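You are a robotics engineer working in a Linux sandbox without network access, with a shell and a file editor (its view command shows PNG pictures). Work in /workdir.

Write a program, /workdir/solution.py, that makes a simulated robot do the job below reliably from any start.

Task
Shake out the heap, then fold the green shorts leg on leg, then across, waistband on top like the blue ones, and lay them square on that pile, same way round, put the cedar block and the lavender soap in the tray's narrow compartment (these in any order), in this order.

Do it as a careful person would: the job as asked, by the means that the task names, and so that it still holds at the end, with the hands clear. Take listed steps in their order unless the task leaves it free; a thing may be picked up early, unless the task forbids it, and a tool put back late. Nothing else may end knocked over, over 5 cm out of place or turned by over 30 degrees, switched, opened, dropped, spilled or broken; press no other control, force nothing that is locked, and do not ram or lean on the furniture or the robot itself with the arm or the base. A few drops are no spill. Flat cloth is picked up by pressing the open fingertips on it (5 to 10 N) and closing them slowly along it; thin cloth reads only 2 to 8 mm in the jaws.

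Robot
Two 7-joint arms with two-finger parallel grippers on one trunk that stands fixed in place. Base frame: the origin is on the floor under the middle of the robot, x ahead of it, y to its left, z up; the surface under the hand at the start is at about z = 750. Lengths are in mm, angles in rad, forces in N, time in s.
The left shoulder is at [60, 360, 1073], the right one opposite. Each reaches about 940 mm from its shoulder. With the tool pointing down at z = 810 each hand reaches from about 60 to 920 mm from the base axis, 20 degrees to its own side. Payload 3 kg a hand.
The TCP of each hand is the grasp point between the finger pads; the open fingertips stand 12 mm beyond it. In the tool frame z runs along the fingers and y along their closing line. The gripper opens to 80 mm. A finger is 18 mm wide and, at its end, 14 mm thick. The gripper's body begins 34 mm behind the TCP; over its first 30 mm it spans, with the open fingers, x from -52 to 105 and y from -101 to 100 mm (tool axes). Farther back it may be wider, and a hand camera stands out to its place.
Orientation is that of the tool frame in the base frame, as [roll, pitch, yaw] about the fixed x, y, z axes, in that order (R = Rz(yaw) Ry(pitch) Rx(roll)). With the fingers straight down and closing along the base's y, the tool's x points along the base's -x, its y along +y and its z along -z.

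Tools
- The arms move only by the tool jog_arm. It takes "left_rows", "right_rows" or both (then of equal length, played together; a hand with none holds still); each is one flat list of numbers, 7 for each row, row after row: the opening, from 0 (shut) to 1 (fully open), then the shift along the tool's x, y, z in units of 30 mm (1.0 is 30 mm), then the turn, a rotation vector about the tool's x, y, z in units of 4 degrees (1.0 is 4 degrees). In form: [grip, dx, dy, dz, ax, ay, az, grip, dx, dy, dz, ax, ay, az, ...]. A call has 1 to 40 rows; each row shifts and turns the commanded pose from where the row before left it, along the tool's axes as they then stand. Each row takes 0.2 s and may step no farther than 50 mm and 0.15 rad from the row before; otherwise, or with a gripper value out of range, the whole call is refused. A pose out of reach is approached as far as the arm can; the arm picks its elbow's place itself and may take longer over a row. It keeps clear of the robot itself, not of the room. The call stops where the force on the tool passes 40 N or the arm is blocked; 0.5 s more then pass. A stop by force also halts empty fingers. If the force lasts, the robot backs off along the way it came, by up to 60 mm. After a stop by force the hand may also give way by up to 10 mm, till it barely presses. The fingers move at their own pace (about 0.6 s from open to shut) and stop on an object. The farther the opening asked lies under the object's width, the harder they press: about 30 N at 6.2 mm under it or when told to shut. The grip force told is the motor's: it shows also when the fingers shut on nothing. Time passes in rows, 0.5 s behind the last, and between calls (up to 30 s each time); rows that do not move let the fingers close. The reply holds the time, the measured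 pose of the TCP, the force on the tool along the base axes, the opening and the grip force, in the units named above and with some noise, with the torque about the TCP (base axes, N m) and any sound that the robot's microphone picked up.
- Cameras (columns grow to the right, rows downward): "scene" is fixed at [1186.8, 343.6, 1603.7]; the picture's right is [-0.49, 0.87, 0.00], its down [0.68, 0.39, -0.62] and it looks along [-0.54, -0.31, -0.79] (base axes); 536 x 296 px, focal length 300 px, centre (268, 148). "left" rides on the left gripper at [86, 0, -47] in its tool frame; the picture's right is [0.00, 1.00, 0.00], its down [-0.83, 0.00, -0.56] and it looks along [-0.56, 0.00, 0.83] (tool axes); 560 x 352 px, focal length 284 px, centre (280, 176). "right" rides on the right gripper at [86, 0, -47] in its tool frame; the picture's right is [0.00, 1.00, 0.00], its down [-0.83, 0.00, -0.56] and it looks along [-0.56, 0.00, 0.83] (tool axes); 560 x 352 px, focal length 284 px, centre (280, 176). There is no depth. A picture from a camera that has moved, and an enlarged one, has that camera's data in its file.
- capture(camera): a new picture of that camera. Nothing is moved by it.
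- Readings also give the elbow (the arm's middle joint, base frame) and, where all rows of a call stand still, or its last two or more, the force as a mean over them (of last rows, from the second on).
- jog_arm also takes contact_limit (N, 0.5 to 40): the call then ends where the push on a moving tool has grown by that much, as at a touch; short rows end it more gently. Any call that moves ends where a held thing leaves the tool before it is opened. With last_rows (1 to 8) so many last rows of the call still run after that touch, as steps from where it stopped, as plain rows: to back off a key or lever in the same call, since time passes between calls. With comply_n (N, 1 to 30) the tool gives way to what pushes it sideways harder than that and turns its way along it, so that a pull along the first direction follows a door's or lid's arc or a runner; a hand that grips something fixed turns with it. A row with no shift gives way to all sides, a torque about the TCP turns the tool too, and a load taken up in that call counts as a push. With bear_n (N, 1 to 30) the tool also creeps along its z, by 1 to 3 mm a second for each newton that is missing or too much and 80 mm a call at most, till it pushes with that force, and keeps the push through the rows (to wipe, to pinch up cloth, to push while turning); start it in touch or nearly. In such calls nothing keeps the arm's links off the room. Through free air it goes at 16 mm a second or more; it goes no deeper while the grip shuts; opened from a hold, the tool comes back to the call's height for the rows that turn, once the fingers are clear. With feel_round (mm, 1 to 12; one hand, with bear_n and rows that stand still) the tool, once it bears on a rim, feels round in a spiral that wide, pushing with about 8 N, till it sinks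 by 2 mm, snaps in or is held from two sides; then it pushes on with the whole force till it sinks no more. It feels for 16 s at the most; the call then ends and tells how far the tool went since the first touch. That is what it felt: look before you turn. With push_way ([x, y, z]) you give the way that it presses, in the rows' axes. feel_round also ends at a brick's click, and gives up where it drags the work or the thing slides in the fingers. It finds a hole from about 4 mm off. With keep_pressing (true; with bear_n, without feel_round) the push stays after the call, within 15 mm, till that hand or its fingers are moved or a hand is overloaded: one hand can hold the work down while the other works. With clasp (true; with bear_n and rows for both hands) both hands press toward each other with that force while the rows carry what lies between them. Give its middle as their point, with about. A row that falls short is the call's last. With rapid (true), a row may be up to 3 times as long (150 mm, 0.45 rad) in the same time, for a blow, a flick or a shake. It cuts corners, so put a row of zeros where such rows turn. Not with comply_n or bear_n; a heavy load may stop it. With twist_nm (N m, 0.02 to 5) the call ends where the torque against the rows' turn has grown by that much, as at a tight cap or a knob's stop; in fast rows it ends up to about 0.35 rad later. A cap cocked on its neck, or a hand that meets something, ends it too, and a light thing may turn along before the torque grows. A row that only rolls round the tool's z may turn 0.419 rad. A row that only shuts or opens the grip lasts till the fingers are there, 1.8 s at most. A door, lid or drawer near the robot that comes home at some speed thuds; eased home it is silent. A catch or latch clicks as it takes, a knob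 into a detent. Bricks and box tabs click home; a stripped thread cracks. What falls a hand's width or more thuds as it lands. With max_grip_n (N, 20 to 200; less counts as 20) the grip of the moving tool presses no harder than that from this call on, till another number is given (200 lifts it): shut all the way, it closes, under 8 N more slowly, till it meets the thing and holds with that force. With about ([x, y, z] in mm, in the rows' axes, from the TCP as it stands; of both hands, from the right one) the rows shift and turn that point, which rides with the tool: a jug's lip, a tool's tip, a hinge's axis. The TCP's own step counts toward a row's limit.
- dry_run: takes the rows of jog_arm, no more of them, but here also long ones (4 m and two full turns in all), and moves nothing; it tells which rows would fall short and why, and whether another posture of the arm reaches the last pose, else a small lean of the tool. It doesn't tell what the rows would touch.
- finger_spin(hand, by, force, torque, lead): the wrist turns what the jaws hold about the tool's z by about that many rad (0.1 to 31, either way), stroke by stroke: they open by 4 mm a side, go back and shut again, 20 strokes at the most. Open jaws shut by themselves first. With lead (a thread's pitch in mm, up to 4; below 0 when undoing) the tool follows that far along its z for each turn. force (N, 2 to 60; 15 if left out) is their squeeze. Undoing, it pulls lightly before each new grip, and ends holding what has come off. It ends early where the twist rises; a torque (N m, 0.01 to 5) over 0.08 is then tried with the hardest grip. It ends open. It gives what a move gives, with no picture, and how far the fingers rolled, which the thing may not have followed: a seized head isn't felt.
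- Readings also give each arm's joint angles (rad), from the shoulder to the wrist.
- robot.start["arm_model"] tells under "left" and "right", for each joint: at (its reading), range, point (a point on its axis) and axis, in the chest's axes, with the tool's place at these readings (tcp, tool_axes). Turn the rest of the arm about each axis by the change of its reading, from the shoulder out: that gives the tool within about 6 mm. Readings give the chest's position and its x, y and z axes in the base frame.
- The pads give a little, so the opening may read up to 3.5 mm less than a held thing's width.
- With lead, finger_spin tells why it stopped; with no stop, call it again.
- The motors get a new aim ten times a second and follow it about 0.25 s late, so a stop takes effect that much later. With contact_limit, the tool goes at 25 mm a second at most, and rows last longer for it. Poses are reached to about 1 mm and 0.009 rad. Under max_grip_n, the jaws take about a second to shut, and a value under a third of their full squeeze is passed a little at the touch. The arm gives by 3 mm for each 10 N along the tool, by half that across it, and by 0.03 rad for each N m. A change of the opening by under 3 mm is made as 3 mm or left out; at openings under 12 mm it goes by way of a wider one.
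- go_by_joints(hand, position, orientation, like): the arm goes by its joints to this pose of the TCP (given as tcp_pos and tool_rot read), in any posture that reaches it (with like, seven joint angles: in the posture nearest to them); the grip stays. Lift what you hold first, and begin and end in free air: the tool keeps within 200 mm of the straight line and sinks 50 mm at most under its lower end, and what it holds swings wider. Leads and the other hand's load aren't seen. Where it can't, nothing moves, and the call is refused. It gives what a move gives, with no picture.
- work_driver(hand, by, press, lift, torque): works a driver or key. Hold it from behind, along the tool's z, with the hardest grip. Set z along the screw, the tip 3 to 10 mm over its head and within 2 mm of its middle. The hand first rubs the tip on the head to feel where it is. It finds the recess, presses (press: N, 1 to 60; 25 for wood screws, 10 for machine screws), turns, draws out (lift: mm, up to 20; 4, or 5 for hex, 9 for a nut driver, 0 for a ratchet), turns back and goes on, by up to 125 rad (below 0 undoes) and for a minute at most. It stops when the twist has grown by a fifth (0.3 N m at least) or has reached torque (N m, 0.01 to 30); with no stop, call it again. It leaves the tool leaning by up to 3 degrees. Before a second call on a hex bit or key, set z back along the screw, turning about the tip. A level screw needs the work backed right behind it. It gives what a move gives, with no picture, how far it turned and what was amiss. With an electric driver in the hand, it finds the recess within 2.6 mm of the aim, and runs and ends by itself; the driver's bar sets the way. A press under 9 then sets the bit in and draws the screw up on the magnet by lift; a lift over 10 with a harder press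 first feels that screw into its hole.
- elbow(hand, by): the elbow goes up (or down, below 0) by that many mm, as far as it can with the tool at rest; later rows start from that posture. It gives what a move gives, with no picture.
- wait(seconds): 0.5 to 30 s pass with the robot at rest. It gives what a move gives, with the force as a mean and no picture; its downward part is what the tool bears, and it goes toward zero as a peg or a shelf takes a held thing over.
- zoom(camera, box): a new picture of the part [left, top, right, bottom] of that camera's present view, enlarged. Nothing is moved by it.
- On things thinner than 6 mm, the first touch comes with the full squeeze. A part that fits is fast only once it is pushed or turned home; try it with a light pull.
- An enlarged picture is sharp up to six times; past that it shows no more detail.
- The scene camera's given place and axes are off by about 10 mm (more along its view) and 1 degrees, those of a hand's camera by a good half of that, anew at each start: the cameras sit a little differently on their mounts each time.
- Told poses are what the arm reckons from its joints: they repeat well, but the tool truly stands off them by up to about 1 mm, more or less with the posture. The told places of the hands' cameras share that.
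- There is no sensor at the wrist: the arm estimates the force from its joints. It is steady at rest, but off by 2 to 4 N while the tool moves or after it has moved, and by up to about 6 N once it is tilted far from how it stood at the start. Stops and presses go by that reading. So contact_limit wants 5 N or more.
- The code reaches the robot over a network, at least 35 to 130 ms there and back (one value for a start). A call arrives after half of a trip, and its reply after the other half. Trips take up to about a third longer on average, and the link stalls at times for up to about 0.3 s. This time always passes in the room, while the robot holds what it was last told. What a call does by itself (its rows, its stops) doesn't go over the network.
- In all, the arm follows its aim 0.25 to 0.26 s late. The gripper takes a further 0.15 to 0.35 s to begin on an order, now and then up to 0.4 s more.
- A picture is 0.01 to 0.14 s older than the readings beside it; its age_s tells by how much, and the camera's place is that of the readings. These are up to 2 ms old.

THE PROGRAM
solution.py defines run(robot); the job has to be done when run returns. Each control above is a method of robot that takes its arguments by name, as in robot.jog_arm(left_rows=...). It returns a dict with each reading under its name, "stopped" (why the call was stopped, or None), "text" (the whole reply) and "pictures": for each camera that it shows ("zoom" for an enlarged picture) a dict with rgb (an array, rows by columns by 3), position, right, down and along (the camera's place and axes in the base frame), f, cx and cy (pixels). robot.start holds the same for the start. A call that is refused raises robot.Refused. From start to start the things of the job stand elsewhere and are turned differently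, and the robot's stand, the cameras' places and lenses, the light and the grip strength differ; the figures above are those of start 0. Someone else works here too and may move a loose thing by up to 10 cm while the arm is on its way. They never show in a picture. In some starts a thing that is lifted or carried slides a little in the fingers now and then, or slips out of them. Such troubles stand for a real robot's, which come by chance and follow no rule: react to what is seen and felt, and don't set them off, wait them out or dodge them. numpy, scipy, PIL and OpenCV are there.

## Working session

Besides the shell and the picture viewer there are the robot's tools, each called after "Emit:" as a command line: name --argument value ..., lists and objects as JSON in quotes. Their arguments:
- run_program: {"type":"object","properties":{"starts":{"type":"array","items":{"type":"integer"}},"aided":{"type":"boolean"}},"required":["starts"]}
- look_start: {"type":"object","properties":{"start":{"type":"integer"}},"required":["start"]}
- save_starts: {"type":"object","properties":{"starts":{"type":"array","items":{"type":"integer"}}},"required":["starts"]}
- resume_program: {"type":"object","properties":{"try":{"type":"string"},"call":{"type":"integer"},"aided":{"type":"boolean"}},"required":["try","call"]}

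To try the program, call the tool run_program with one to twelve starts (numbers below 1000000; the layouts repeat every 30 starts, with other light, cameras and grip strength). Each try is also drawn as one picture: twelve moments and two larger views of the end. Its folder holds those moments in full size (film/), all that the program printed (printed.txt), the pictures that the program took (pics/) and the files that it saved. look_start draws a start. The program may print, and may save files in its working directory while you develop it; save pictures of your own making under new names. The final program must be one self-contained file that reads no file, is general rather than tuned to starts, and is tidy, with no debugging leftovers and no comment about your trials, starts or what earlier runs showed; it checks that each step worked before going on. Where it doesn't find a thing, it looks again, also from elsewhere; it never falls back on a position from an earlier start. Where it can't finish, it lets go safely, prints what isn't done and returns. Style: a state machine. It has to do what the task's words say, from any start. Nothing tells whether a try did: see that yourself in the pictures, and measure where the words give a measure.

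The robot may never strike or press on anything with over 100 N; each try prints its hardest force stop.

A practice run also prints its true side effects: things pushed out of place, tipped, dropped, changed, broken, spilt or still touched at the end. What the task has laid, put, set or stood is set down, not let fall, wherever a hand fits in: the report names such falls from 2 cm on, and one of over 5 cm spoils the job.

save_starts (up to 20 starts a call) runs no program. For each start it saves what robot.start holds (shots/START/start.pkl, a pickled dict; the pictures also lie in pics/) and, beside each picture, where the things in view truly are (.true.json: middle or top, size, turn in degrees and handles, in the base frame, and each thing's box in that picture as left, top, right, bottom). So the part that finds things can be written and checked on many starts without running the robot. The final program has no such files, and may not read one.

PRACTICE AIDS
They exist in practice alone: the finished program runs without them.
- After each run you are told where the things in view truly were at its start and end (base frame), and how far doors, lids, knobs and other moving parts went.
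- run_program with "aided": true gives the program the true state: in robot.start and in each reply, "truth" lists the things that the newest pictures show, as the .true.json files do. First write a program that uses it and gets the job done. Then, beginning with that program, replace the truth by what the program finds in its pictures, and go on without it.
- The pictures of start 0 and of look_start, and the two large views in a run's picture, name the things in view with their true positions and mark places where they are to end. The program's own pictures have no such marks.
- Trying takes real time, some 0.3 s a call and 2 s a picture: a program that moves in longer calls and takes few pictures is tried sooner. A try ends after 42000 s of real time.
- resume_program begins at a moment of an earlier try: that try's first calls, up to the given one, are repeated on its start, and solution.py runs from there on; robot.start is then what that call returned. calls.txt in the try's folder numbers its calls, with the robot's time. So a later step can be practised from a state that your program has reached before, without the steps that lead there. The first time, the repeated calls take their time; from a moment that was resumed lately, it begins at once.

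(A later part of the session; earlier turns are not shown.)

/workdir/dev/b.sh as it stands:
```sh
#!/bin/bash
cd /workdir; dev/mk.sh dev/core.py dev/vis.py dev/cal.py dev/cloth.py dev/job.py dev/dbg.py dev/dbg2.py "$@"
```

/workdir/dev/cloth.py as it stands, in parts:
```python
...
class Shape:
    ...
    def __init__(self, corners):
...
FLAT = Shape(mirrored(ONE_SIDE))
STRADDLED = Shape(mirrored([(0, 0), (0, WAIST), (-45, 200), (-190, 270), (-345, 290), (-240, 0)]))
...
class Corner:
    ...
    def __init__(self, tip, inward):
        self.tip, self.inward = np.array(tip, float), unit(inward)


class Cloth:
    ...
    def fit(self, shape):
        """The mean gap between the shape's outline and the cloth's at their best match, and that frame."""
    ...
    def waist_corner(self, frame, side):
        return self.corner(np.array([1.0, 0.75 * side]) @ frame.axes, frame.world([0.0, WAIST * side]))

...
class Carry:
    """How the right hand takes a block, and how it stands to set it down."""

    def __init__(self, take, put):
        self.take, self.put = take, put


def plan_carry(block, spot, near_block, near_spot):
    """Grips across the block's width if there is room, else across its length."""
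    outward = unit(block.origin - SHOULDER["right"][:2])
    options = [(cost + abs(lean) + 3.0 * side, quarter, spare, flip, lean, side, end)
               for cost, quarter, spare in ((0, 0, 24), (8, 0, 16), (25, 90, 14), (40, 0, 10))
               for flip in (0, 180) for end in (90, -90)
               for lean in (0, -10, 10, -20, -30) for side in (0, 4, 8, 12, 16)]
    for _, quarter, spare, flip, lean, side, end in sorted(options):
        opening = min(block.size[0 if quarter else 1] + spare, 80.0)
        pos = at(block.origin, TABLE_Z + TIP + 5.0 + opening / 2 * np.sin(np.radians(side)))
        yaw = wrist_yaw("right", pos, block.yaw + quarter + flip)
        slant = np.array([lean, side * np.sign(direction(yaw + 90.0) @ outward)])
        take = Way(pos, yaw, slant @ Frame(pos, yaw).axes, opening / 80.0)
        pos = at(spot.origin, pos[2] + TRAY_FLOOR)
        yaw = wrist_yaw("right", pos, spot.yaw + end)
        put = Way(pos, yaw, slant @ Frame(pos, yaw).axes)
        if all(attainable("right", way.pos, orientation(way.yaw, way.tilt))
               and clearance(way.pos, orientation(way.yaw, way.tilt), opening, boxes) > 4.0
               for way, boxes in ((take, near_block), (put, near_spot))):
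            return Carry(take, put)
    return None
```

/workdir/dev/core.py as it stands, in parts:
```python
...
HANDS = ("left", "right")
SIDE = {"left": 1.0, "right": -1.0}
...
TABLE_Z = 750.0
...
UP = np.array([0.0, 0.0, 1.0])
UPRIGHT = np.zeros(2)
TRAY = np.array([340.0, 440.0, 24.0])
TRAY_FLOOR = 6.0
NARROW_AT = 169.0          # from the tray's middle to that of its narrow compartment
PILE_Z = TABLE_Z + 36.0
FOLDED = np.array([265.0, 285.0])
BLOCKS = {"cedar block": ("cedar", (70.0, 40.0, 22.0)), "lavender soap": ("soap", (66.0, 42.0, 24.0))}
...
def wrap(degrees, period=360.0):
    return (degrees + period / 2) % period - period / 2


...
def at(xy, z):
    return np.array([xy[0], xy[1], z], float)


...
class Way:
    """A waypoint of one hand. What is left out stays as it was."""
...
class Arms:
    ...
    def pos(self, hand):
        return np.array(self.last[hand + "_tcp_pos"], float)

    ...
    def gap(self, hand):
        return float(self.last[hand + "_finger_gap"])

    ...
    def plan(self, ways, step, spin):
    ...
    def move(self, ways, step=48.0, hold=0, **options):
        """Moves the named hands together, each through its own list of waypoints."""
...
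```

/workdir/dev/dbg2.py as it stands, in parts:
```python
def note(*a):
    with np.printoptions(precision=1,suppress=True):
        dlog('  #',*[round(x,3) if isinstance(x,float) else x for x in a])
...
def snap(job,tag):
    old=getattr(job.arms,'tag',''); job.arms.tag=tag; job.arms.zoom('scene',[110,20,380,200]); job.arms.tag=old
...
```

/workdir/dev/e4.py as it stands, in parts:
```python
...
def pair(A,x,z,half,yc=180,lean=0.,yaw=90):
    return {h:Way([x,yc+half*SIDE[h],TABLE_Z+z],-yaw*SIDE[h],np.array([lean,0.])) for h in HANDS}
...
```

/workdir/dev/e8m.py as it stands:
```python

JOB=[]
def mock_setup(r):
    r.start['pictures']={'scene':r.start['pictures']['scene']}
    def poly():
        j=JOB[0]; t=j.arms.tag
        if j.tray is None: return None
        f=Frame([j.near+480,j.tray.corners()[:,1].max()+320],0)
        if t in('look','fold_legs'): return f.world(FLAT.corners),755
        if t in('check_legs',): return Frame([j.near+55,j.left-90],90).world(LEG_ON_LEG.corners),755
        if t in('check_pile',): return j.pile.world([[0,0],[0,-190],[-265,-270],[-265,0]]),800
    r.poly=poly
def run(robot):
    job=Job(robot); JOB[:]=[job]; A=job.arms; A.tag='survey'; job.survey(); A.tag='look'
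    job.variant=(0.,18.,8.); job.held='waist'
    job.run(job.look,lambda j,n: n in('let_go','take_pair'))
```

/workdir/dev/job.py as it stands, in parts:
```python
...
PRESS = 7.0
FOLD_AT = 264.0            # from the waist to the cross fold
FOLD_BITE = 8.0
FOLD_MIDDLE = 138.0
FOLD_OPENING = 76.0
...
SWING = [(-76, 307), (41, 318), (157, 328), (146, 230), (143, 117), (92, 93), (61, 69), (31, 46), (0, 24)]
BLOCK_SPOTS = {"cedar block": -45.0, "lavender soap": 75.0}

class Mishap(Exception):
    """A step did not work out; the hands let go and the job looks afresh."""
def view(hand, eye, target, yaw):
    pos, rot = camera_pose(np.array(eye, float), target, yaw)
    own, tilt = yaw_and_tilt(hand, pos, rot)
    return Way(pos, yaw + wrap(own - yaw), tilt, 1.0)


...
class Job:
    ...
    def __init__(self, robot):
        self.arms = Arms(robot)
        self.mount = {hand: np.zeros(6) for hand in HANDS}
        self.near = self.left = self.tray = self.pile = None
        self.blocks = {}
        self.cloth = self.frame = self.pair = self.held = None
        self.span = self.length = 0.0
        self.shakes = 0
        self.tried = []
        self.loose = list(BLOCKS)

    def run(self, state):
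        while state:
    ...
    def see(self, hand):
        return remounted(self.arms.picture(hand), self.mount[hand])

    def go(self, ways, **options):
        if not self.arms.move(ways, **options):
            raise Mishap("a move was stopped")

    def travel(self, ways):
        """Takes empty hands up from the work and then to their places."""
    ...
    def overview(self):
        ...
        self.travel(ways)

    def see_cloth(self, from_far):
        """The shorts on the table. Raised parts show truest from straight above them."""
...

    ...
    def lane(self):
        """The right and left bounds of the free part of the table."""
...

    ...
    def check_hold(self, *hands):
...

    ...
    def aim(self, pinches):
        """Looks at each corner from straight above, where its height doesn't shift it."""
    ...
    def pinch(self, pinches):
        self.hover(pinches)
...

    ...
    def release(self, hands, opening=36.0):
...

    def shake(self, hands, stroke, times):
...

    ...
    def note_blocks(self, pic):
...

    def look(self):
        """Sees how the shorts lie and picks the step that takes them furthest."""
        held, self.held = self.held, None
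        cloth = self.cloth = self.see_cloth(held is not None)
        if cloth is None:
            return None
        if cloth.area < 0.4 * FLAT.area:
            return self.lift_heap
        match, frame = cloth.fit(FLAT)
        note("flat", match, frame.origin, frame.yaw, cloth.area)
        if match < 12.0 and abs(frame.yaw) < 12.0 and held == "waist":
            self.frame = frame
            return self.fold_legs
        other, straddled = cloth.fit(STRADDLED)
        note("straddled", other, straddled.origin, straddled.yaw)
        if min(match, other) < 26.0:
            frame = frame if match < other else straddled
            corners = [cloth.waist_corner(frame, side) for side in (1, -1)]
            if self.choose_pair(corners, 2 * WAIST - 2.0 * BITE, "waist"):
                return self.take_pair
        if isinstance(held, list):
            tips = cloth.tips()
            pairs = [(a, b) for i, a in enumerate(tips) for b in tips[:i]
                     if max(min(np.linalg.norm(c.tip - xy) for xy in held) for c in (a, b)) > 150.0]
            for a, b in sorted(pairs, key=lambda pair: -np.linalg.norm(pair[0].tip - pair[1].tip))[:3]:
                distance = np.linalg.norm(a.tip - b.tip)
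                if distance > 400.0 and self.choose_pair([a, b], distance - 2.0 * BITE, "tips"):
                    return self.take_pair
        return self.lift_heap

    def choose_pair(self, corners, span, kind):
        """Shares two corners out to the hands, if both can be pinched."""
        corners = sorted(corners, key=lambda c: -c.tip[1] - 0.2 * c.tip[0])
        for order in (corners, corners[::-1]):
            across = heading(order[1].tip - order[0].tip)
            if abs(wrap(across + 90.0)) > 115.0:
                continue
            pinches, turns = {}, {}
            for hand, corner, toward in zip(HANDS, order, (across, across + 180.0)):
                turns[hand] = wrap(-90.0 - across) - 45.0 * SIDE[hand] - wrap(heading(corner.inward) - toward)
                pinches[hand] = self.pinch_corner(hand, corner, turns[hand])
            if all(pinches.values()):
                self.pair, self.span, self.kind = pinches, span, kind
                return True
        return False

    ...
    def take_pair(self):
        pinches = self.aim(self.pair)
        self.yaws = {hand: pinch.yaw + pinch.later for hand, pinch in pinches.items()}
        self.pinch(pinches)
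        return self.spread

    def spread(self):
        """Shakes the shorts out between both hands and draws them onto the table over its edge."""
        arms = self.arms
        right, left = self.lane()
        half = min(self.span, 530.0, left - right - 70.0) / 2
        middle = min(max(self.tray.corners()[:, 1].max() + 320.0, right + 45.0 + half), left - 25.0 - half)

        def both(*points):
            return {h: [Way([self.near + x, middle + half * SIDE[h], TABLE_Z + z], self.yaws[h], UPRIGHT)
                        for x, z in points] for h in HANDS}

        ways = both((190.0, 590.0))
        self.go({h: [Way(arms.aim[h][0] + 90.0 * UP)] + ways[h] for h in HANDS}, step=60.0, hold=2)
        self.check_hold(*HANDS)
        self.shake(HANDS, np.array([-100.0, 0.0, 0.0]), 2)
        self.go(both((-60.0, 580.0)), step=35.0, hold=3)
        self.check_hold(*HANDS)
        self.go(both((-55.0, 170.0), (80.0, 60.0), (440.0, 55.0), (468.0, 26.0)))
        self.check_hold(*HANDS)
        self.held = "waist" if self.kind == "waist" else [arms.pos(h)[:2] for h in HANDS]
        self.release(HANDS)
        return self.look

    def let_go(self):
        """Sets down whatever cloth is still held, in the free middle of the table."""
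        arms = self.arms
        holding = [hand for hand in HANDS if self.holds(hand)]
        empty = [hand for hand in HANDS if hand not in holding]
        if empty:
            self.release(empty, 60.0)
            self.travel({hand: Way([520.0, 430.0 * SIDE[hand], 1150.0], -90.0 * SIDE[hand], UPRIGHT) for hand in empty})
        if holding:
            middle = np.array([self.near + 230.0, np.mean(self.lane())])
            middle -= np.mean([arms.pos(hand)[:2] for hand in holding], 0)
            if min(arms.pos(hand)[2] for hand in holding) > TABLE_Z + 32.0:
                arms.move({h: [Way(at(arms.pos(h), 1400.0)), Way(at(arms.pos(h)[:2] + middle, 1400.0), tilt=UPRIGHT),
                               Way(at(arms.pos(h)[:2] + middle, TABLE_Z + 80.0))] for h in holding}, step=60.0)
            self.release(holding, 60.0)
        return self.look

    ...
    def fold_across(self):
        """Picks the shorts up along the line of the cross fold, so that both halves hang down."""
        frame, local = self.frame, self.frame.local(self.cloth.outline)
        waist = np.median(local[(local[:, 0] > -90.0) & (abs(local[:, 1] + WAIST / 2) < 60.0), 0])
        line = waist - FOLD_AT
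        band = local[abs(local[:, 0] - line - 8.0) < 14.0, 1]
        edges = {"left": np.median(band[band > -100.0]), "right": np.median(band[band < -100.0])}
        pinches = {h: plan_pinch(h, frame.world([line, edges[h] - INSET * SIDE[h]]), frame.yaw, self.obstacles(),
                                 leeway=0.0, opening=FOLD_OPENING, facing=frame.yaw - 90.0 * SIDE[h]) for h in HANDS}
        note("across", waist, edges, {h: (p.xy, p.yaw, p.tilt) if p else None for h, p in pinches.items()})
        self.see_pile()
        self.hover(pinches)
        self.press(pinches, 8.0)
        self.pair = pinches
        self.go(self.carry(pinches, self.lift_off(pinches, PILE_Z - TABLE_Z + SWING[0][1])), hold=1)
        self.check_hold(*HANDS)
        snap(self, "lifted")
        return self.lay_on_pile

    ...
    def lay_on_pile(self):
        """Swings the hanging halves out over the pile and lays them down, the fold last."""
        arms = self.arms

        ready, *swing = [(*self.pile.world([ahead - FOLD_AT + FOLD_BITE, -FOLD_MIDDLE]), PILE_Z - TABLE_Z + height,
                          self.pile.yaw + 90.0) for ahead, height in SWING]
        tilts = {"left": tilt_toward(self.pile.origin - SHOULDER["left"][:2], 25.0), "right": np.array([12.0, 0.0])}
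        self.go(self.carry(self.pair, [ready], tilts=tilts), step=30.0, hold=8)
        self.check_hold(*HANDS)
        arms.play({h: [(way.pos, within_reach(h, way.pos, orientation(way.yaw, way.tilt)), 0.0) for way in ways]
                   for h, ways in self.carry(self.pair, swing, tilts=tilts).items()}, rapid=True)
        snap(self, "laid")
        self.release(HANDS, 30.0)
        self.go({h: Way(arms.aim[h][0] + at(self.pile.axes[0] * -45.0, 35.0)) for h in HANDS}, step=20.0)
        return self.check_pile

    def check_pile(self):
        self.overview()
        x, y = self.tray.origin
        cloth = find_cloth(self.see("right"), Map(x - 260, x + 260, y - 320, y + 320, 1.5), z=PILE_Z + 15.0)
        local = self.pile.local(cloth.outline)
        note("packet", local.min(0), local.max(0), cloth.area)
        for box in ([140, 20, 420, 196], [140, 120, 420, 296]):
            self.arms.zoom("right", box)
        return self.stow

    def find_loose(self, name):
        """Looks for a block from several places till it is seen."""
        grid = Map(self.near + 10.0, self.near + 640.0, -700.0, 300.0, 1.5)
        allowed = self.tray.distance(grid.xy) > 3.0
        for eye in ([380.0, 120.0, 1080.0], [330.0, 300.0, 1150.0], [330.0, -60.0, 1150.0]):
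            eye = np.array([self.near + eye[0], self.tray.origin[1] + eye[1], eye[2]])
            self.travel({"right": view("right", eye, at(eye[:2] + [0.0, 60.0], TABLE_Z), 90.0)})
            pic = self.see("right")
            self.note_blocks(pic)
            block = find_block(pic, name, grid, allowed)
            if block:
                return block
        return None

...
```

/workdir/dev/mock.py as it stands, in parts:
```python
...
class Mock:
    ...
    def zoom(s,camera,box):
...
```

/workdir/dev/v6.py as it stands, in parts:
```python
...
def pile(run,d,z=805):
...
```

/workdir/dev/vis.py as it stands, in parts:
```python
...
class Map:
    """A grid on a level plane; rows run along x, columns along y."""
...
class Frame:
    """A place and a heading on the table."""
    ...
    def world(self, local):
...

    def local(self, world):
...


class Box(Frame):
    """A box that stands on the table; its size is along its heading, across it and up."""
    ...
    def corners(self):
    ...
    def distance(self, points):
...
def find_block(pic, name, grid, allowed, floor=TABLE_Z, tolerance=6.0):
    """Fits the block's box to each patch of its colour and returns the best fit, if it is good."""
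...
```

View /workdir/dev/v.png

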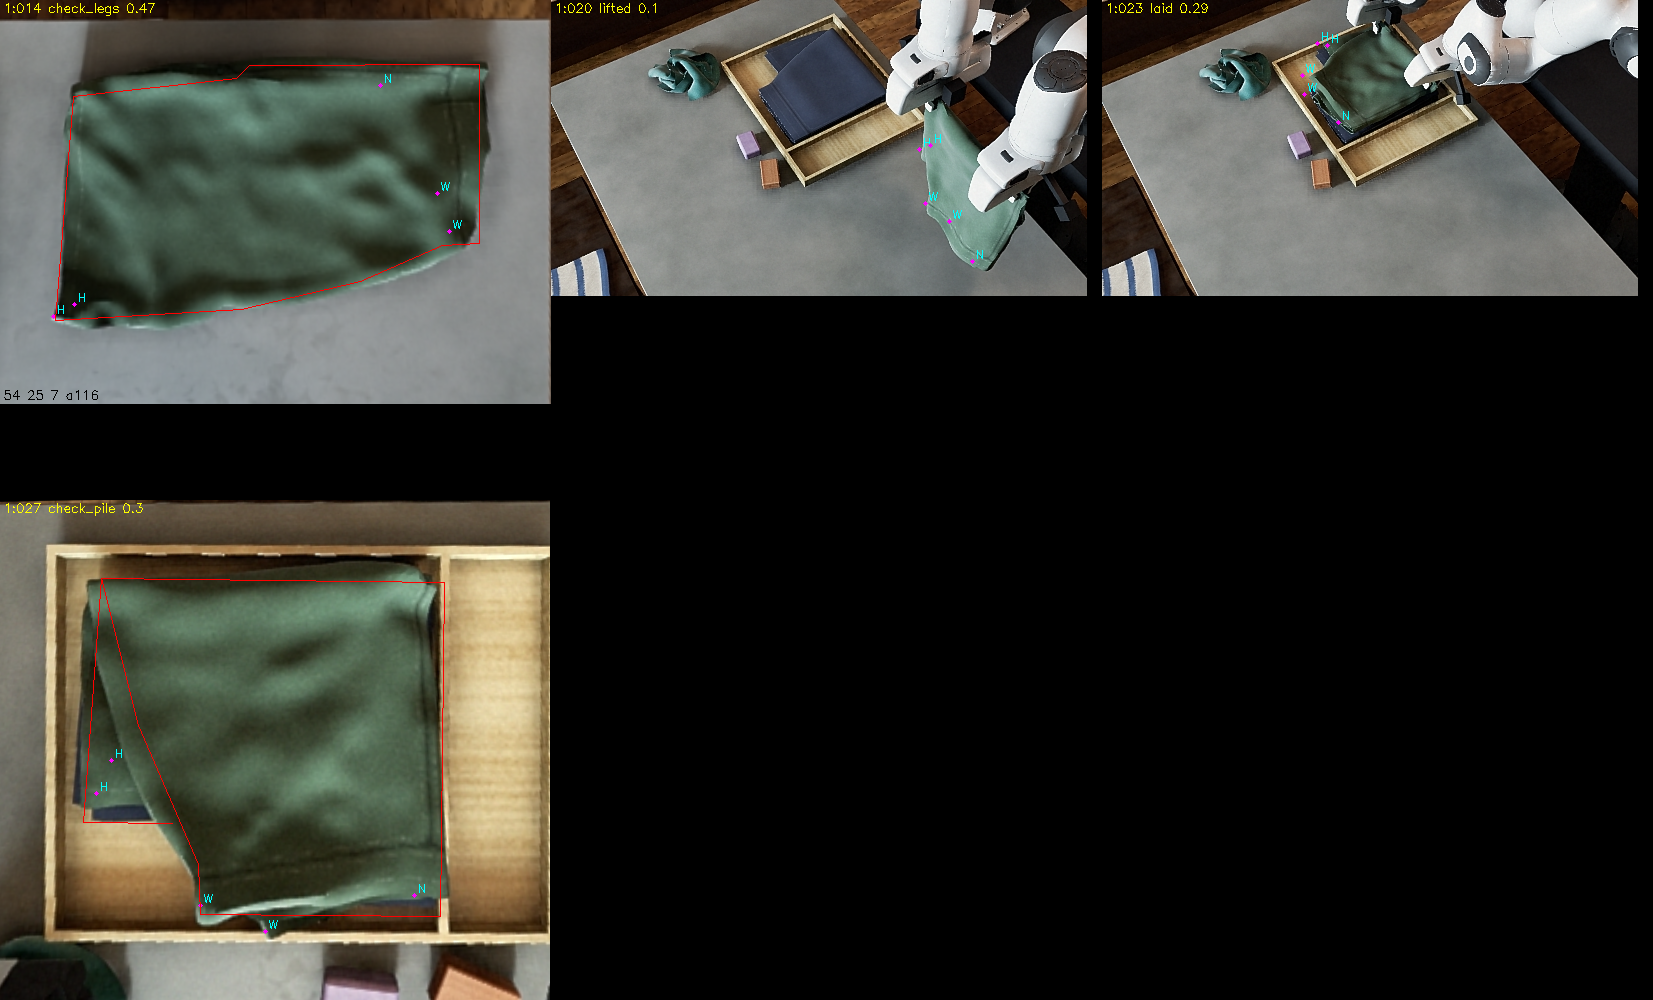

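```bash
cd /workdir; python3 - <<'E'
s=open('dev/job.py').read()

a=s.index("    def look(self):"); b=s.index("    def choose_pair(")
s=s[:a]+'''    def look(self):
        """Sees how the shorts lie and picks the step that takes them furthest."""
        (kind, held), self.held = self.held or (None, None), None
        cloth = self.cloth = self.see_cloth(kind == "waist")
        if cloth is None:
            return None
        if cloth.area < 0.4 * FLAT.area:
            return self.lift_heap
        match, frame = cloth.fit(FLAT)
        note("flat", match, frame.origin, frame.yaw, cloth.area)
        if match < 20.0 and abs(frame.yaw) < 25.0:
            self.frame = frame
            return self.fold_legs
        other, straddled = cloth.fit(STRADDLED)
        note("straddled", other, straddled.origin, straddled.yaw)
        if min(match, other) < 26.0 and kind != "waist":
            frame = frame if match < other else straddled
            if self.choose_pair([cloth.waist_corner(frame, side) for side in (1, -1)], "waist"):
                return self.take_pair
        if held:
            tips = cloth.tips()
            pairs = [(a, b) for i, a in enumerate(tips) for b in tips[:i]
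                     if max(min(np.linalg.norm(c.tip - xy) for xy in held) for c in (a, b)) > 150.0]
            for a, b in sorted(pairs, key=lambda pair: -np.linalg.norm(pair[0].tip - pair[1].tip))[:3]:
                if np.linalg.norm(a.tip - b.tip) > 400.0 and self.choose_pair([a, b], "tips"):
                    return self.take_pair
        return self.lift_heap

'''+s[b:]
s=s.replace("def choose_pair(self, corners, span, kind):","def choose_pair(self, corners, kind):").replace("self.pair, self.span, self.kind = pinches, span, kind","self.pair, self.kind = pinches, kind")
s=s.replace('''        self.pinch(pinches)
        return self.spread
''','''        self.span = np.linalg.norm(pinches["left"].xy - pinches["right"].xy) - 25.0
        self.pinch(pinches)
        return self.spread
''')
a=s.index("    def spread(self):"); b=s.index("    def let_go(self):")
s=s[:a]+'''    def spread(self):
        """Shakes the shorts out between both hands and draws them onto the table over its edge."""
        arms = self.arms
        right, left = self.lane()
        widest = min(345.0 if self.kind == "waist" else 530.0, left - right - 70.0)
        middle = min(max(self.tray.corners()[:, 1].max() + 320.0, right + 45.0 + widest / 2), left - 25.0 - widest / 2)
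        span = min(self.span, widest - 40.0)

        def both(span, *points):
            return {h: [Way([self.near + x, middle + span / 2 * SIDE[h], TABLE_Z + z], self.yaws[h], UPRIGHT)
                        for x, z in points] for h in HANDS}

        ways = both(span, (190.0, 590.0))
        self.go({h: [Way(arms.aim[h][0] + 90.0 * UP)] + ways[h] for h in HANDS}, step=60.0, hold=2)
        self.check_hold(*HANDS)
        taut = not arms.move(both(widest, (190.0, 590.0)), step=5.0, contact_limit=5.0)
        span = np.linalg.norm(arms.pos("left") - arms.pos("right")) - 8.0 * taut
        self.go(both(span, (190.0, 590.0)))
        self.shake(HANDS, np.array([-100.0, 0.0, 0.0]), 2)
        self.go(both(span, (-60.0, 580.0)), step=35.0, hold=3)
        self.check_hold(*HANDS)
        self.go(both(span, (-55.0, 170.0), (80.0, 60.0), (430.0, 55.0), (458.0, 26.0)))
        self.check_hold(*HANDS)
        self.held = self.kind, [arms.pos(h)[:2] for h in HANDS]
        self.release(HANDS)
        return self.look

'''+s[b:]
s=s.replace("FOLD_AT = 264.0 ","FOLD_AT = 254.0 ").replace("FOLD_BITE = 8.0\n","FOLD_REST = -254.0\n").replace("ahead - FOLD_AT + FOLD_BITE","ahead + FOLD_REST")

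a=s.index("    def find_loose(self, name):")
s=s[:a]+'''    def block_map(self):
        return Map(self.near + 10.0, self.near + 640.0, -700.0, 300.0, 1.5)

    def see_block(self, name):
        """The block as the right hand's camera shows it, on the table or in the narrow compartment."""
        pic, grid = self.see("right"), self.block_map()
        self.note_blocks(pic)
        return (find_block(pic, name, grid, self.tray.distance(grid.xy) > 2.0)
                or find_block(pic, name, grid, self.narrow().distance(grid.xy) < 3.0, TABLE_Z + TRAY_FLOOR))

    def narrow(self):
        return Box(self.tray.world([0.0, NARROW_AT]), self.tray.yaw, NARROW)

    def stack(self):
        return Box(self.pile.world(-FOLDED / 2), self.pile.yaw, [*FOLDED + 20.0, PILE_Z + 40.0 - TABLE_Z])

    def seek_block(self):
        """Looks for the next block, from several places till it is seen."""
        if not self.loose:
            return self.finish
        for x, y, z in BLOCK_VIEWS:
            eye = np.array([self.near + x, self.tray.origin[1] + y, z])
            self.travel({"right": view("right", eye, at(eye[:2] + [0.0, 60.0], TABLE_Z), 90.0)})
            self.block = self.see_block(self.loose[0])
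            if self.block:
                return self.take_block
        return None

    def take_block(self):
        """Comes over the block, makes sure that it is still there, and grips it."""
        name, block = self.loose[0], self.block
        if self.narrow().distance(block.corners()).max() < 5.0:
            self.blocks.pop(self.loose.pop(0), None)
            return self.seek_block
        spot = Frame(self.tray.world([BLOCK_SPOTS[name], NARROW_AT + 3.0]), self.tray.yaw)
        others = [self.tray, self.stack()] + [box for other, box in self.blocks.items() if other != name]
        for final in (False, True):
            self.plan = plan_carry(block, spot, others, [self.stack()])
            if self.plan is None:
                return None
            take = self.plan.take
            note("carry", name, block.origin, block.yaw, self.plan.__dict__)
            if not final:
                self.travel({"right": Way(take.pos + 100.0 * UP, take.yaw, take.tilt, take.grip)})
                block = self.see_block(name)
                if block is None:
                    return self.seek_block
                if np.linalg.norm(block.origin - self.block.origin) > 8.0:
                    self.block = block
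                    return self.take_block
        self.go({"right": [Way(take.pos + 95.0 * UP, take.yaw, take.tilt, take.grip), Way(take.pos + 34.0 * UP)]}, step=30.0)
        self.go({"right": Way(take.pos)}, step=5.0, contact_limit=8.0)
        self.arms.move({"right": Way(grip=0.0)}, hold=1)
        if abs(self.arms.gap("right") - self.plan.width) > 7.0:
            raise Mishap("the block is not in the fingers")
        return self.put_block

    def put_block(self):
        """Carries the block low, round the pile, and sets it down in the narrow compartment."""
        arms, take, put = self.arms, self.plan.take, self.plan.put
        rise = 48.0 * UP
        corner = at(self.tray.world([max(self.tray.local(take.pos)[0], TRAY[0] / 2 + 50.0), NARROW_AT]), take.pos[2])
        route = [Way(take.pos + rise), Way(corner + rise, put.yaw, put.tilt), Way(at(put.pos, take.pos[2]) + rise)]
        self.go({"right": route + [Way(put.pos + 28.0 * UP)]}, step=30.0)
        if abs(arms.gap("right") - self.plan.width) > 7.0:
            raise Mishap("the block has slipped")
        arms.move({"right": Way(put.pos - 6.0 * UP)}, step=4.0, contact_limit=7.0)
        arms.move({"right": Way(grip=take.grip)})
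        self.go({"right": Way(put.pos + 100.0 * UP)}, step=35.0)
        self.block = self.see_block(self.loose[0])
        note("put", self.block and self.tray.local(self.block.origin))
        return self.take_block if self.block else self.seek_block

    def finish(self):
        self.overview()
        self.see("right")
        return None
'''
s=s.replace("        return self.stow\n","        self.recover = self.seek_block\n        return self.seek_block\n")
s=s.replace("        self.loose = list(BLOCKS)\n","        self.loose = list(BLOCKS)\n        self.recover = self.look\n")
s=s.replace('''            self.release(holding, 60.0)
        return self.look''','''            self.release(holding, 60.0)
        return self.recover''')
s=s.replace('''        for box in ([140, 20, 420, 196], [140, 120, 420, 296]):
            self.arms.zoom("right", box)
''','')
s=s.replace('        snap(self, "lifted")\n','').replace('        snap(self, "laid")\n','')
s=s.replace('BLOCK_SPOTS = {','BLOCK_VIEWS = [(380, 120, 1080), (330, 300, 1150), (330, -60, 1150), (200, 130, 1080)]\nBLOCK_SPOTS = {')
open('dev/job.py','w').write(s)

s=open('dev/core.py').read()
s=s.replace("PILE_Z = ","NARROW = np.array([324.0, 86.0, 24.0])\nPILE_Z = ")
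open('dev/core.py','w').write(s)
s=open('dev/cloth.py').read()
s=s.replace("def __init__(self, take, put):\n        self.take, self.put = take, put","def __init__(self, take, put, width):\n        self.take, self.put, self.width = take, put, width").replace("return Carry(take, put)","return Carry(take, put, block.size[0 if quarter else 1])")
open('dev/cloth.py','w').write(s)
s=open('dev/e8m.py').read()
s=s.replace("job.held='waist'","job.held=('waist',[])")
s=s.replace("    r.poly=poly\n","""    r.poly=poly
    r.shut=lambda:JOB[0].plan.width if JOB[0].arms.tag.endswith('_block') else 4.
    jog=r.jog_arm
    def jog2(**k):
        out=jog(**k); j=JOB[0]
        if j.arms.tag=='put_block' and 'contact_limit' in k:
            for t in r.truth:
                if t['name']==j.loose[0]: t['centre']=list(r.cmd['right'][0]); t['yaw']=90.*(j.plan.width<50); t['foot_top_z']=[756,779]
        return out
    r.jog_arm=jog2
""")
open('dev/e8m.py','w').write(s)
E
dev/b.sh dev/e8m.py; python3 dev/mock.py 28 23 1 | grep -v "NEAR -[123]\?[0-9] .*call 1"; cut -c1-250 /tmp/mock/log.txt | sed 's/| .*//' | grep -v capture | tail -n 32
```

```text
call 12 NEAR -31 [array([786., 195., 837.]), array([476., 196., 837.])] 2 9 [ 490.  260. 1141.] [ 477.  196. 1097.]
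call 13 NEAR -20 [array([786., 195., 837.]), array([476., 196., 772.])] 2 9 [ 490.  260. 1141.] [ 477.  196. 1079.]
call 14 NEAR 13 [array([786., 195., 837.]), array([476., 196., 772.])] 3 9 [ 560.  244. 1108.] [ 477.  196. 1032.]
call 15 NEAR -15 [array([786., 195., 837.]), array([477., 196., 812.])] 2 9 [ 490.  260. 1141.] [ 477.  196. 1072.]
call 16 NEAR -25 [array([786., 195., 774.]), array([477., 196., 774.])] 2 9 [ 495.  259. 1116.] [ 477.  196. 1062.]
call 17 NEAR -21 [array([786., 195., 774.]), array([477., 196., 774.])] 2 9 [ 498.  258. 1094.] [ 477.  196. 1034.]
call 18 NEAR -27 [array([ 738.,  376., 1100.]), array([ 738.,   67., 1100.])] 2 9 [ 493.  260. 1129.] [ 477.  196. 1080.]
call 20 WRIST 0.09
call 21 WRIST 0.09
call 26 WRIST 0.16
call 27 WRIST 0.16
call 30 WRIST 0.07
call 31 WRIST 0.14
call 32 WRIST 0.15
call 33 WRIST 0.22
clock 55.2 calls 36
call 12 NEAR -24 [array([835., 137., 839.]), array([528., 136., 837.])] 3 9 [ 565.  212. 1081.] [ 528.  136. 1097.]
call 13 NEAR -26 [array([835., 137., 839.]), array([528., 136., 772.])] 3 9 [ 565.  212. 1081.] [ 528.  136. 1079.]
call 14 NEAR -13 [array([835., 137., 839.]), array([528., 136., 772.])] 3 9 [ 565.  212. 1081.] [ 528.  136. 1032.]
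call 15 NEAR -25 [array([835., 137., 839.]), array([528., 136., 812.])] 3 9 [ 565.  212. 1081.] [ 528.  136. 1072.]
call 16 NEAR -26 [array([832., 137., 775.]), array([528., 136., 774.])] 3 9 [ 566.  211. 1066.] [ 528.  136. 1067.]
call 17 NEAR -26 [array([832., 137., 775.]), array([528., 136., 774.])] 3 9 [ 567.  210. 1028.] [ 528.  136. 1034.]
call 18 NEAR -18 [array([ 788.,  324., 1100.]), array([ 788.,   14., 1100.])] 3 9 [ 582.  210. 1045.] [ 528.  136. 1057.]
call 20 WRIST 0.17
call 21 WRIST 0.17
call 30 WRIST 0.07
call 31 WRIST 0.07
call 32 WRIST 0.09
call 33 WRIST 0.2
clock 88.20000000000003 calls 60
call 12 NEAR -29 [array([790., 186., 837.]), array([480., 187., 838.])] 2 9 [ 493.  256. 1137.] [ 480.  186. 1098.]
call 13 NEAR -19 [array([790., 186., 837.]), array([480., 187., 773.])] 2 9 [ 493.  256. 1137.] [ 480.  186. 1080.]
call 14 NEAR 13 [array([790., 186., 837.]), array([480., 187., 773.])] 3 9 [ 564.  239. 1106.] [ 480.  186. 1033.]
call 15 NEAR -14 [array([790., 186., 837.]), array([479., 186., 812.])] 2 9 [ 493.  256. 1137.] [ 479.  186. 1072.]
call 16 NEAR -23 [array([790., 186., 774.]), array([479., 186., 774.])] 2 9 [ 498.  255. 1111.] [ 479.  186. 1062.]
call 17 NEAR -19 [array([790., 186., 774.]), array([479., 186., 774.])] 2 9 [ 501.  254. 1090.] [ 479.  186. 1034.]
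call 18 NEAR -26 [array([ 740.,  374., 1100.]), array([ 740.,   63., 1100.])] 2 9 [ 496.  255. 1125.] [ 479.  186. 1080.]
call 20 WRIST 0.09
call 21 WRIST 0.09
call 26 WRIST 0.16
call 27 WRIST 0.16
call 30 WRIST 0.01
call 31 WRIST 0.01
call 32 WRIST 0.14
clock 87.80000000000003 calls 60
[28 41.2s 12r] fold_across L(526 275 1093) g4.0 f(0 0 0) R(526 47 1093) g4.0 f(0 0 0) 
[29 47.2s 12r] lay_on_pile L(356 -268 1093) g4.0 f(0 0 0) R(356 -496 1093) g4.0 f(0 0 0) 
[30 49.4s 12r] lay_on_pile L(432 -268 810) g4.0 f(0 0 0) R(432 -496 810) g4.0 f(0 0 0) 
[31 50.2s 12r] lay_on_pile L(432 -268 810) g30.0 f(0 0 0) R(432 -496 810) g30.0 f(0 0 0) 
[32 51.4s 12r] lay_on_pile L(387 -268 845) g30.0 f(0 0 0) R(387 -496 845) g30.0 f(0 0 0) 
[33 53.6s 12r] check_pile L(453 190 1264) g80.0 f(0 0 0) R(534 -340 1126) g80.0 f(0 0 0) 
  # packet [-265. -269.] [-1.  1.] 61596.0
[35 55.4s 12r] seek_block L(453 190 1264) g80.0 f(0 0 0) R(720 -175 1002) g80.0 f(0 0 0) 
  # carry cedar block [ 777.8 -205.9] 67.15 {'take': Way([ 778. -206.  769.],67,[ -4. -20.],0.8), 'put': Way([ 510. -183.  775.],90,[  4. -20.],None), 'width': np.float64(40.0)}
[37 56.4s 12r] take_block L(453 190 1264) g80.0 f(0 0 0) R(778 -206 869) g64.0 f(0 0 0) 
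  # carry cedar block [ 777.8 -206.2] 66.596 {'take': Way([ 778. -206.  769.],67,[ -4. -20.],0.8), 'put': Way([ 510. -183.  775.],90,[  4. -20.],None), 'width': np.float64(40.0)}
[39 57.8s 12r] take_block L(453 190 1264) g80.0 f(0 0 0) R(778 -206 803) g64.0 f(0 0 0) 
[40 59.8s 12r] take_block L(453 190 1264) g80.0 f(0 0 0) R(778 -206 769) g64.0 f(0 0 0) 
[41 60.8s 12r] take_block L(453 190 1264) g80.0 f(0 0 0) R(778 -206 769) g40.0 f(0 0 0) 
[42 64.6s 12r] put_block L(453 190 1264) g80.0 f(0 0 0) R(510 -183 803) g40.0 f(0 0 0) 
[43 67.0s 12r] put_block L(453 190 1264) g80.0 f(0 0 0) R(510 -183 769) g40.0 f(0 0 0) 
[44 67.8s 12r] put_block L(453 190 1264) g80.0 f(0 0 0) R(510 -183 769) g64.0 f(0 0 0) 
[45 69.2s 12r] put_block L(453 190 1264) g80.0 f(0 0 0) R(510 -183 875) g64.0 f(0 0 0) 
  # put [-45.  172.2]
[47 70.4s 12r] seek_block L(453 190 1264) g80.0 f(0 0 0) R(720 -175 1002) g80.0 f(0 0 0) 
  # carry lavender soap [ 780.9 -307.1] 84.066 {'take': Way([ 781. -307.  767.],174,[20. -2.],1.0), 'put': Way([ 630. -183.  773.],90,[  0. -20.],None), 'width': np.float64(66.0)}
[49 72.2s 13r] take_block L(453 190 1264) g80.0 f(0 0 0) R(781 -307 867) g80.0 f(0 0 0) 
  # carry lavender soap [ 781.  -307.1] 83.611 {'take': Way([ 781. -307.  767.],174,[20. -2.],1.0), 'put': Way([ 630. -183.  773.],90,[  0. -20.],None), 'width': np.float64(66.0)}
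[51 73.6s 13r] take_block L(453 190 1264) g80.0 f(0 0 0) R(781 -307 801) g80.0 f(0 0 0) 
[52 75.6s 13r] take_block L(453 190 1264) g80.0 f(0 0 0) R(781 -307 767) g80.0 f(0 0 0) 
[53 76.6s 13r] take_block L(453 190 1264) g80.0 f(0 0 0) R(781 -307 767) g66.0 f(0 0 0) 
[54 81.2s 13r] put_block L(453 190 1264) g80.0 f(0 0 0) R(630 -183 801) g66.0 f(0 0 0) 
[55 83.6s 13r] put_block L(453 190 1264) g80.0 f(0 0 0) R(630 -183 767) g66.0 f(0 0 0) 
[56 84.4s 13r] put_block L(453 190 1264) g80.0 f(0 0 0) R(630 -183 767) g80.0 f(0 0 0) 
[57 85.8s 13r] put_block L(453 190 1264) g80.0 f(0 0 0) R(630 -183 873) g80.0 f(0 0 0) 
  # put [ 74.9 171.5]
[59 87.8s 13r] finish L(453 190 1264) g80.0 f(0 0 0) R(534 -340 1126) g80.0 f(0 0 0) 
```

```bash
cd /workdir; cat > /tmp/c.py <<'E'
import json,sys
for f in ('core','vis','cloth'): exec(open(f'/workdir/dev/{f}.py').read())
for st in range(30):
    T=json.load(open(f'/workdir/shots/{st}/pics/000_scene.true.json'))['things']
    g=lambda n:max([t for t in T if t['name']==n],key=lambda t:t['centre'][2])
    t=g('pine linen tray'); tray=Box(t['centre'],wrap(t['yaw'],90),TRAY); b=g('folded blue shorts'); y=wrap(b['yaw'],90)
    pile=Frame(Frame(b['centre'],y).world([134,156]),y); stack=Box(pile.world(-FOLDED/2),pile.yaw,[*FOLDED+20,76])
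    B={n:Box(g(n)['centre'],g(n)['yaw'],BLOCKS[n][1]) for n in BLOCKS}; out=f'{st} pile{tray.local(pile.origin).round()} {pile.yaw-tray.yaw:.0f} '
    for n,x in (('cedar block',-45),('lavender soap',75)):
        blk=B.pop(n); p=plan_carry(blk,Frame(tray.world([x,172]),tray.yaw),[tray,stack,*B.values()],[stack])
        out+=f"| {tray.local(blk.origin).round()} {wrap(blk.yaw,180):.0f} gap{tray.distance(blk.corners()).min():.0f} "+(f"w{p.width:.0f} o{p.take.grip*80:.0f} yaw{p.take.yaw:.0f} {p.take.tilt.round()} put{p.put.yaw:.0f} {p.put.tilt.round()}" if p else 'NONE')
    print(out)
E
python3 /tmp/c.py
```

```text
0 pile[136. 111.] 0 | [226. 156.] 72 gap27 w40 o64 yaw72 [ -6. -19.] put88 [ -1. -20.]| [231.  20.] 87 gap40 w66 o80 yaw177 [20. -1.] put88 [ -1. -20.]
1 pile[134. 111.] 0 | [223. 149.] 67 gap21 w40 o64 yaw67 [ -4. -20.] put90 [  4. -20.]| [226.  48.] 83 gap31 w66 o80 yaw173 [20. -2.] put90 [ -0. -20.]
2 pile[133. 113.] 1 | [223. 259.] -85 gap36 w40 o64 yaw-85 [-2. 20.] put89 [ -0. -20.]| [227.  91.] -61 gap23 w66 o80 yaw29 [-16. -13.] put89 [  4. -20.]
3 pile[132. 113.] 1 | [242. 171.] -70 gap41 w40 o64 yaw-70 [-7. 19.] put90 [ -0. -20.]| [247.  19.] 78 gap50 w66 o80 yaw168 [20. -4.] put90 [ -0. -20.]
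4 pile[133. 114.] 1 | [224. 137.] -86 gap33 w70 o80 yaw184 [20.  1.] put92 [  1. -20.]| [244.  15.] 84 gap48 w66 o80 yaw174 [20. -2.] put92 [  1. -20.]
5 pile[135. 112.] 0 | [248. 201.] -86 gap58 w40 o64 yaw-86 [-1. 20.] put91 [  0. -20.]| [224.  48.] -72 gap24 w66 o80 yaw198 [19.  6.] put91 [  0. -20.]
6 pile[132. 113.] 1 | [218. 197.] -82 gap25 w40 o56 yaw98 [  4. -30.] put90 [ -0. -30.]| [250.  53.] -70 gap49 NONE
7 pile[132. 113.] 1 | [233. 179.] 60 gap28 w40 o64 yaw60 [  0. -23.] put90 [ 12. -20.]| [223.  25.] -90 gap32 w66 o80 yaw180 [20. -0.] put90 [ -0. -20.]
8 pile[133. 114.] 1 | [239. 230.] -80 gap54 w40 o64 yaw-80 [-3. 20.] put92 [  1. -20.]| [227.  89.] -82 gap33 w66 o80 yaw188 [20.  3.] put92 [  1. -20.]
9 pile[133. 113.] 1 | [248. 269.] -70 gap74 w40 o64 yaw110 [  7. -19.] put87 [ -1. -20.]| [243. 106.] -84 gap47 w66 o80 yaw186 [20.  2.] put87 [ -1. -20.]
10 pile[132. 113.] 1 | [256. 219.] -54 gap52 w40 o64 yaw126 [ 12. -16.] put90 [ -0. -20.]| [231.  84.] 53 gap24 NONE
11 pile[132. 114.] 1 | [251. 201.] 68 gap48 w70 o80 yaw158 [19. -7.] put91 [  0. -20.]| [255.  53.] -84 gap61 w42 o66 yaw-84 [-2. 20.] put91 [  0. -20.]
12 pile[133. 113.] 1 | [227. 264.] -66 gap54 w40 o64 yaw-66 [-8. 18.] put89 [ -0. -20.]| [242. 129.] -77 gap43 w42 o66 yaw-77 [-4. 19.] put89 [ -0. -20.]
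13 pile[132. 113.] 1 | [221. 166.] -79 gap25 w70 o80 yaw191 [20.  4.] put90 [ -0. -20.]| [231.  19.] 72 gap31 w66 o80 yaw-18 [-14.  21.] put90 [-16. -20.]
14 pile[132. 113.] 1 | [247. 233.] 78 gap50 w40 o64 yaw78 [  4. -21.] put91 [  8. -20.]| [241. 122.] 86 gap47 w66 o80 yaw176 [20. -1.] put91 [  0. -20.]
15 pile[133. 114.] 1 | [250. 221.] 60 gap46 w70 o80 yaw150 [ 17. -10.] put89 [ -0. -20.]| [240.  28.] 73 gap40 w66 o80 yaw163 [19. -6.] put89 [ -0. -20.]
16 pile[132. 113.] 1 | [221. 228.] -71 gap40 w40 o64 yaw-71 [-7. 19.] put90 [ -0. -20.]| [237.  86.] -76 gap39 w66 o80 yaw194 [19.  5.] put90 [ -0. -20.]
17 pile[132. 113.] 1 | [237. 200.] -75 gap40 w40 o64 yaw-75 [-5. 19.] put90 [ -0. -20.]| [219. 106.] 79 gap22 w66 o80 yaw-11 [-20.   4.] put90 [ -0. -20.]
18 pile[133. 113.] 1 | [230. 162.] 85 gap39 w40 o64 yaw85 [ -2. -20.] put87 [ -1. -20.]| [238.  45.] 87 gap47 w66 o80 yaw177 [20. -1.] put87 [ -1. -20.]
19 pile[135. 111.] 0 | [247. 222.] 72 gap49 w70 o80 yaw162 [19. -6.] put88 [ -1. -20.]| [244.  40.] -70 gap42 NONE
20 pile[132. 113.] 1 | [234. 209.] -74 gap39 w40 o64 yaw-74 [-6. 19.] put89 [ -0. -20.]| [265.  84.] 57 gap59 w42 o66 yaw57 [ -8. -19.] put89 [  4. -20.]
21 pile[135. 111.] 0 | [251. 182.] -66 gap49 w40 o64 yaw-66 [-8. 18.] put91 [  0. -20.]| [243.  73.] 89 gap51 w66 o80 yaw179 [20. -0.] put91 [  0. -20.]
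22 pile[133. 113.] 1 | [231. 146.] 54 gap25 w40 o64 yaw54 [ -2. -23.] put88 [ 11. -20.]| [228.  30.] 53 gap22 NONE
23 pile[133. 113.] 1 | [256. 208.] -75 gap60 w40 o64 yaw105 [ 13. -17.] put89 [  8. -20.]| [250.  43.] 79 gap54 w66 o80 yaw169 [20. -4.] put89 [ -0. -20.]
24 pile[133. 114.] 1 | [231. 169.] -83 gap36 w70 o80 yaw187 [20.  2.] put89 [ -0. -20.]| [218.  70.] 75 gap19 w66 o80 yaw-15 [-19.   5.] put89 [ -0. -20.]
25 pile[132. 113.] 1 | [220. 203.] 73 gap21 w40 o56 yaw73 [ -2. -20.] put90 [  4. -20.]| [216.  88.] 83 gap21 w66 o80 yaw-7 [-18.  14.] put90 [-12. -20.]
26 pile[132. 113.] 1 | [234. 175.] -90 gap44 w40 o64 yaw90 [ -0. -20.] put90 [  0. -20.]| [228.  73.] 79 gap31 w66 o80 yaw169 [20. -4.] put90 [  0. -20.]
27 pile[133. 114.] 1 | [258. 188.] 75 gap60 w40 o64 yaw75 [  3. -21.] put88 [  7. -20.]| [230.  53.] 88 gap39 w66 o80 yaw178 [20. -1.] put88 [ -1. -20.]
28 pile[135. 111.] 0 | [211. 207.] 87 gap19 w70 o80 yaw-3 [-20.   9.] put90 [ -8. -20.]| [245.  63.] -85 gap51 w66 o80 yaw185 [20.  2.] put90 [  0. -20.]
29 pile[132. 113.] 1 | [233. 174.] 71 gap33 w40 o64 yaw71 [ -3. -20.] put89 [  4. -20.]| [229.  72.] -89 gap37 w66 o80 yaw181 [20.  0.] put89 [ -0. -20.]
```

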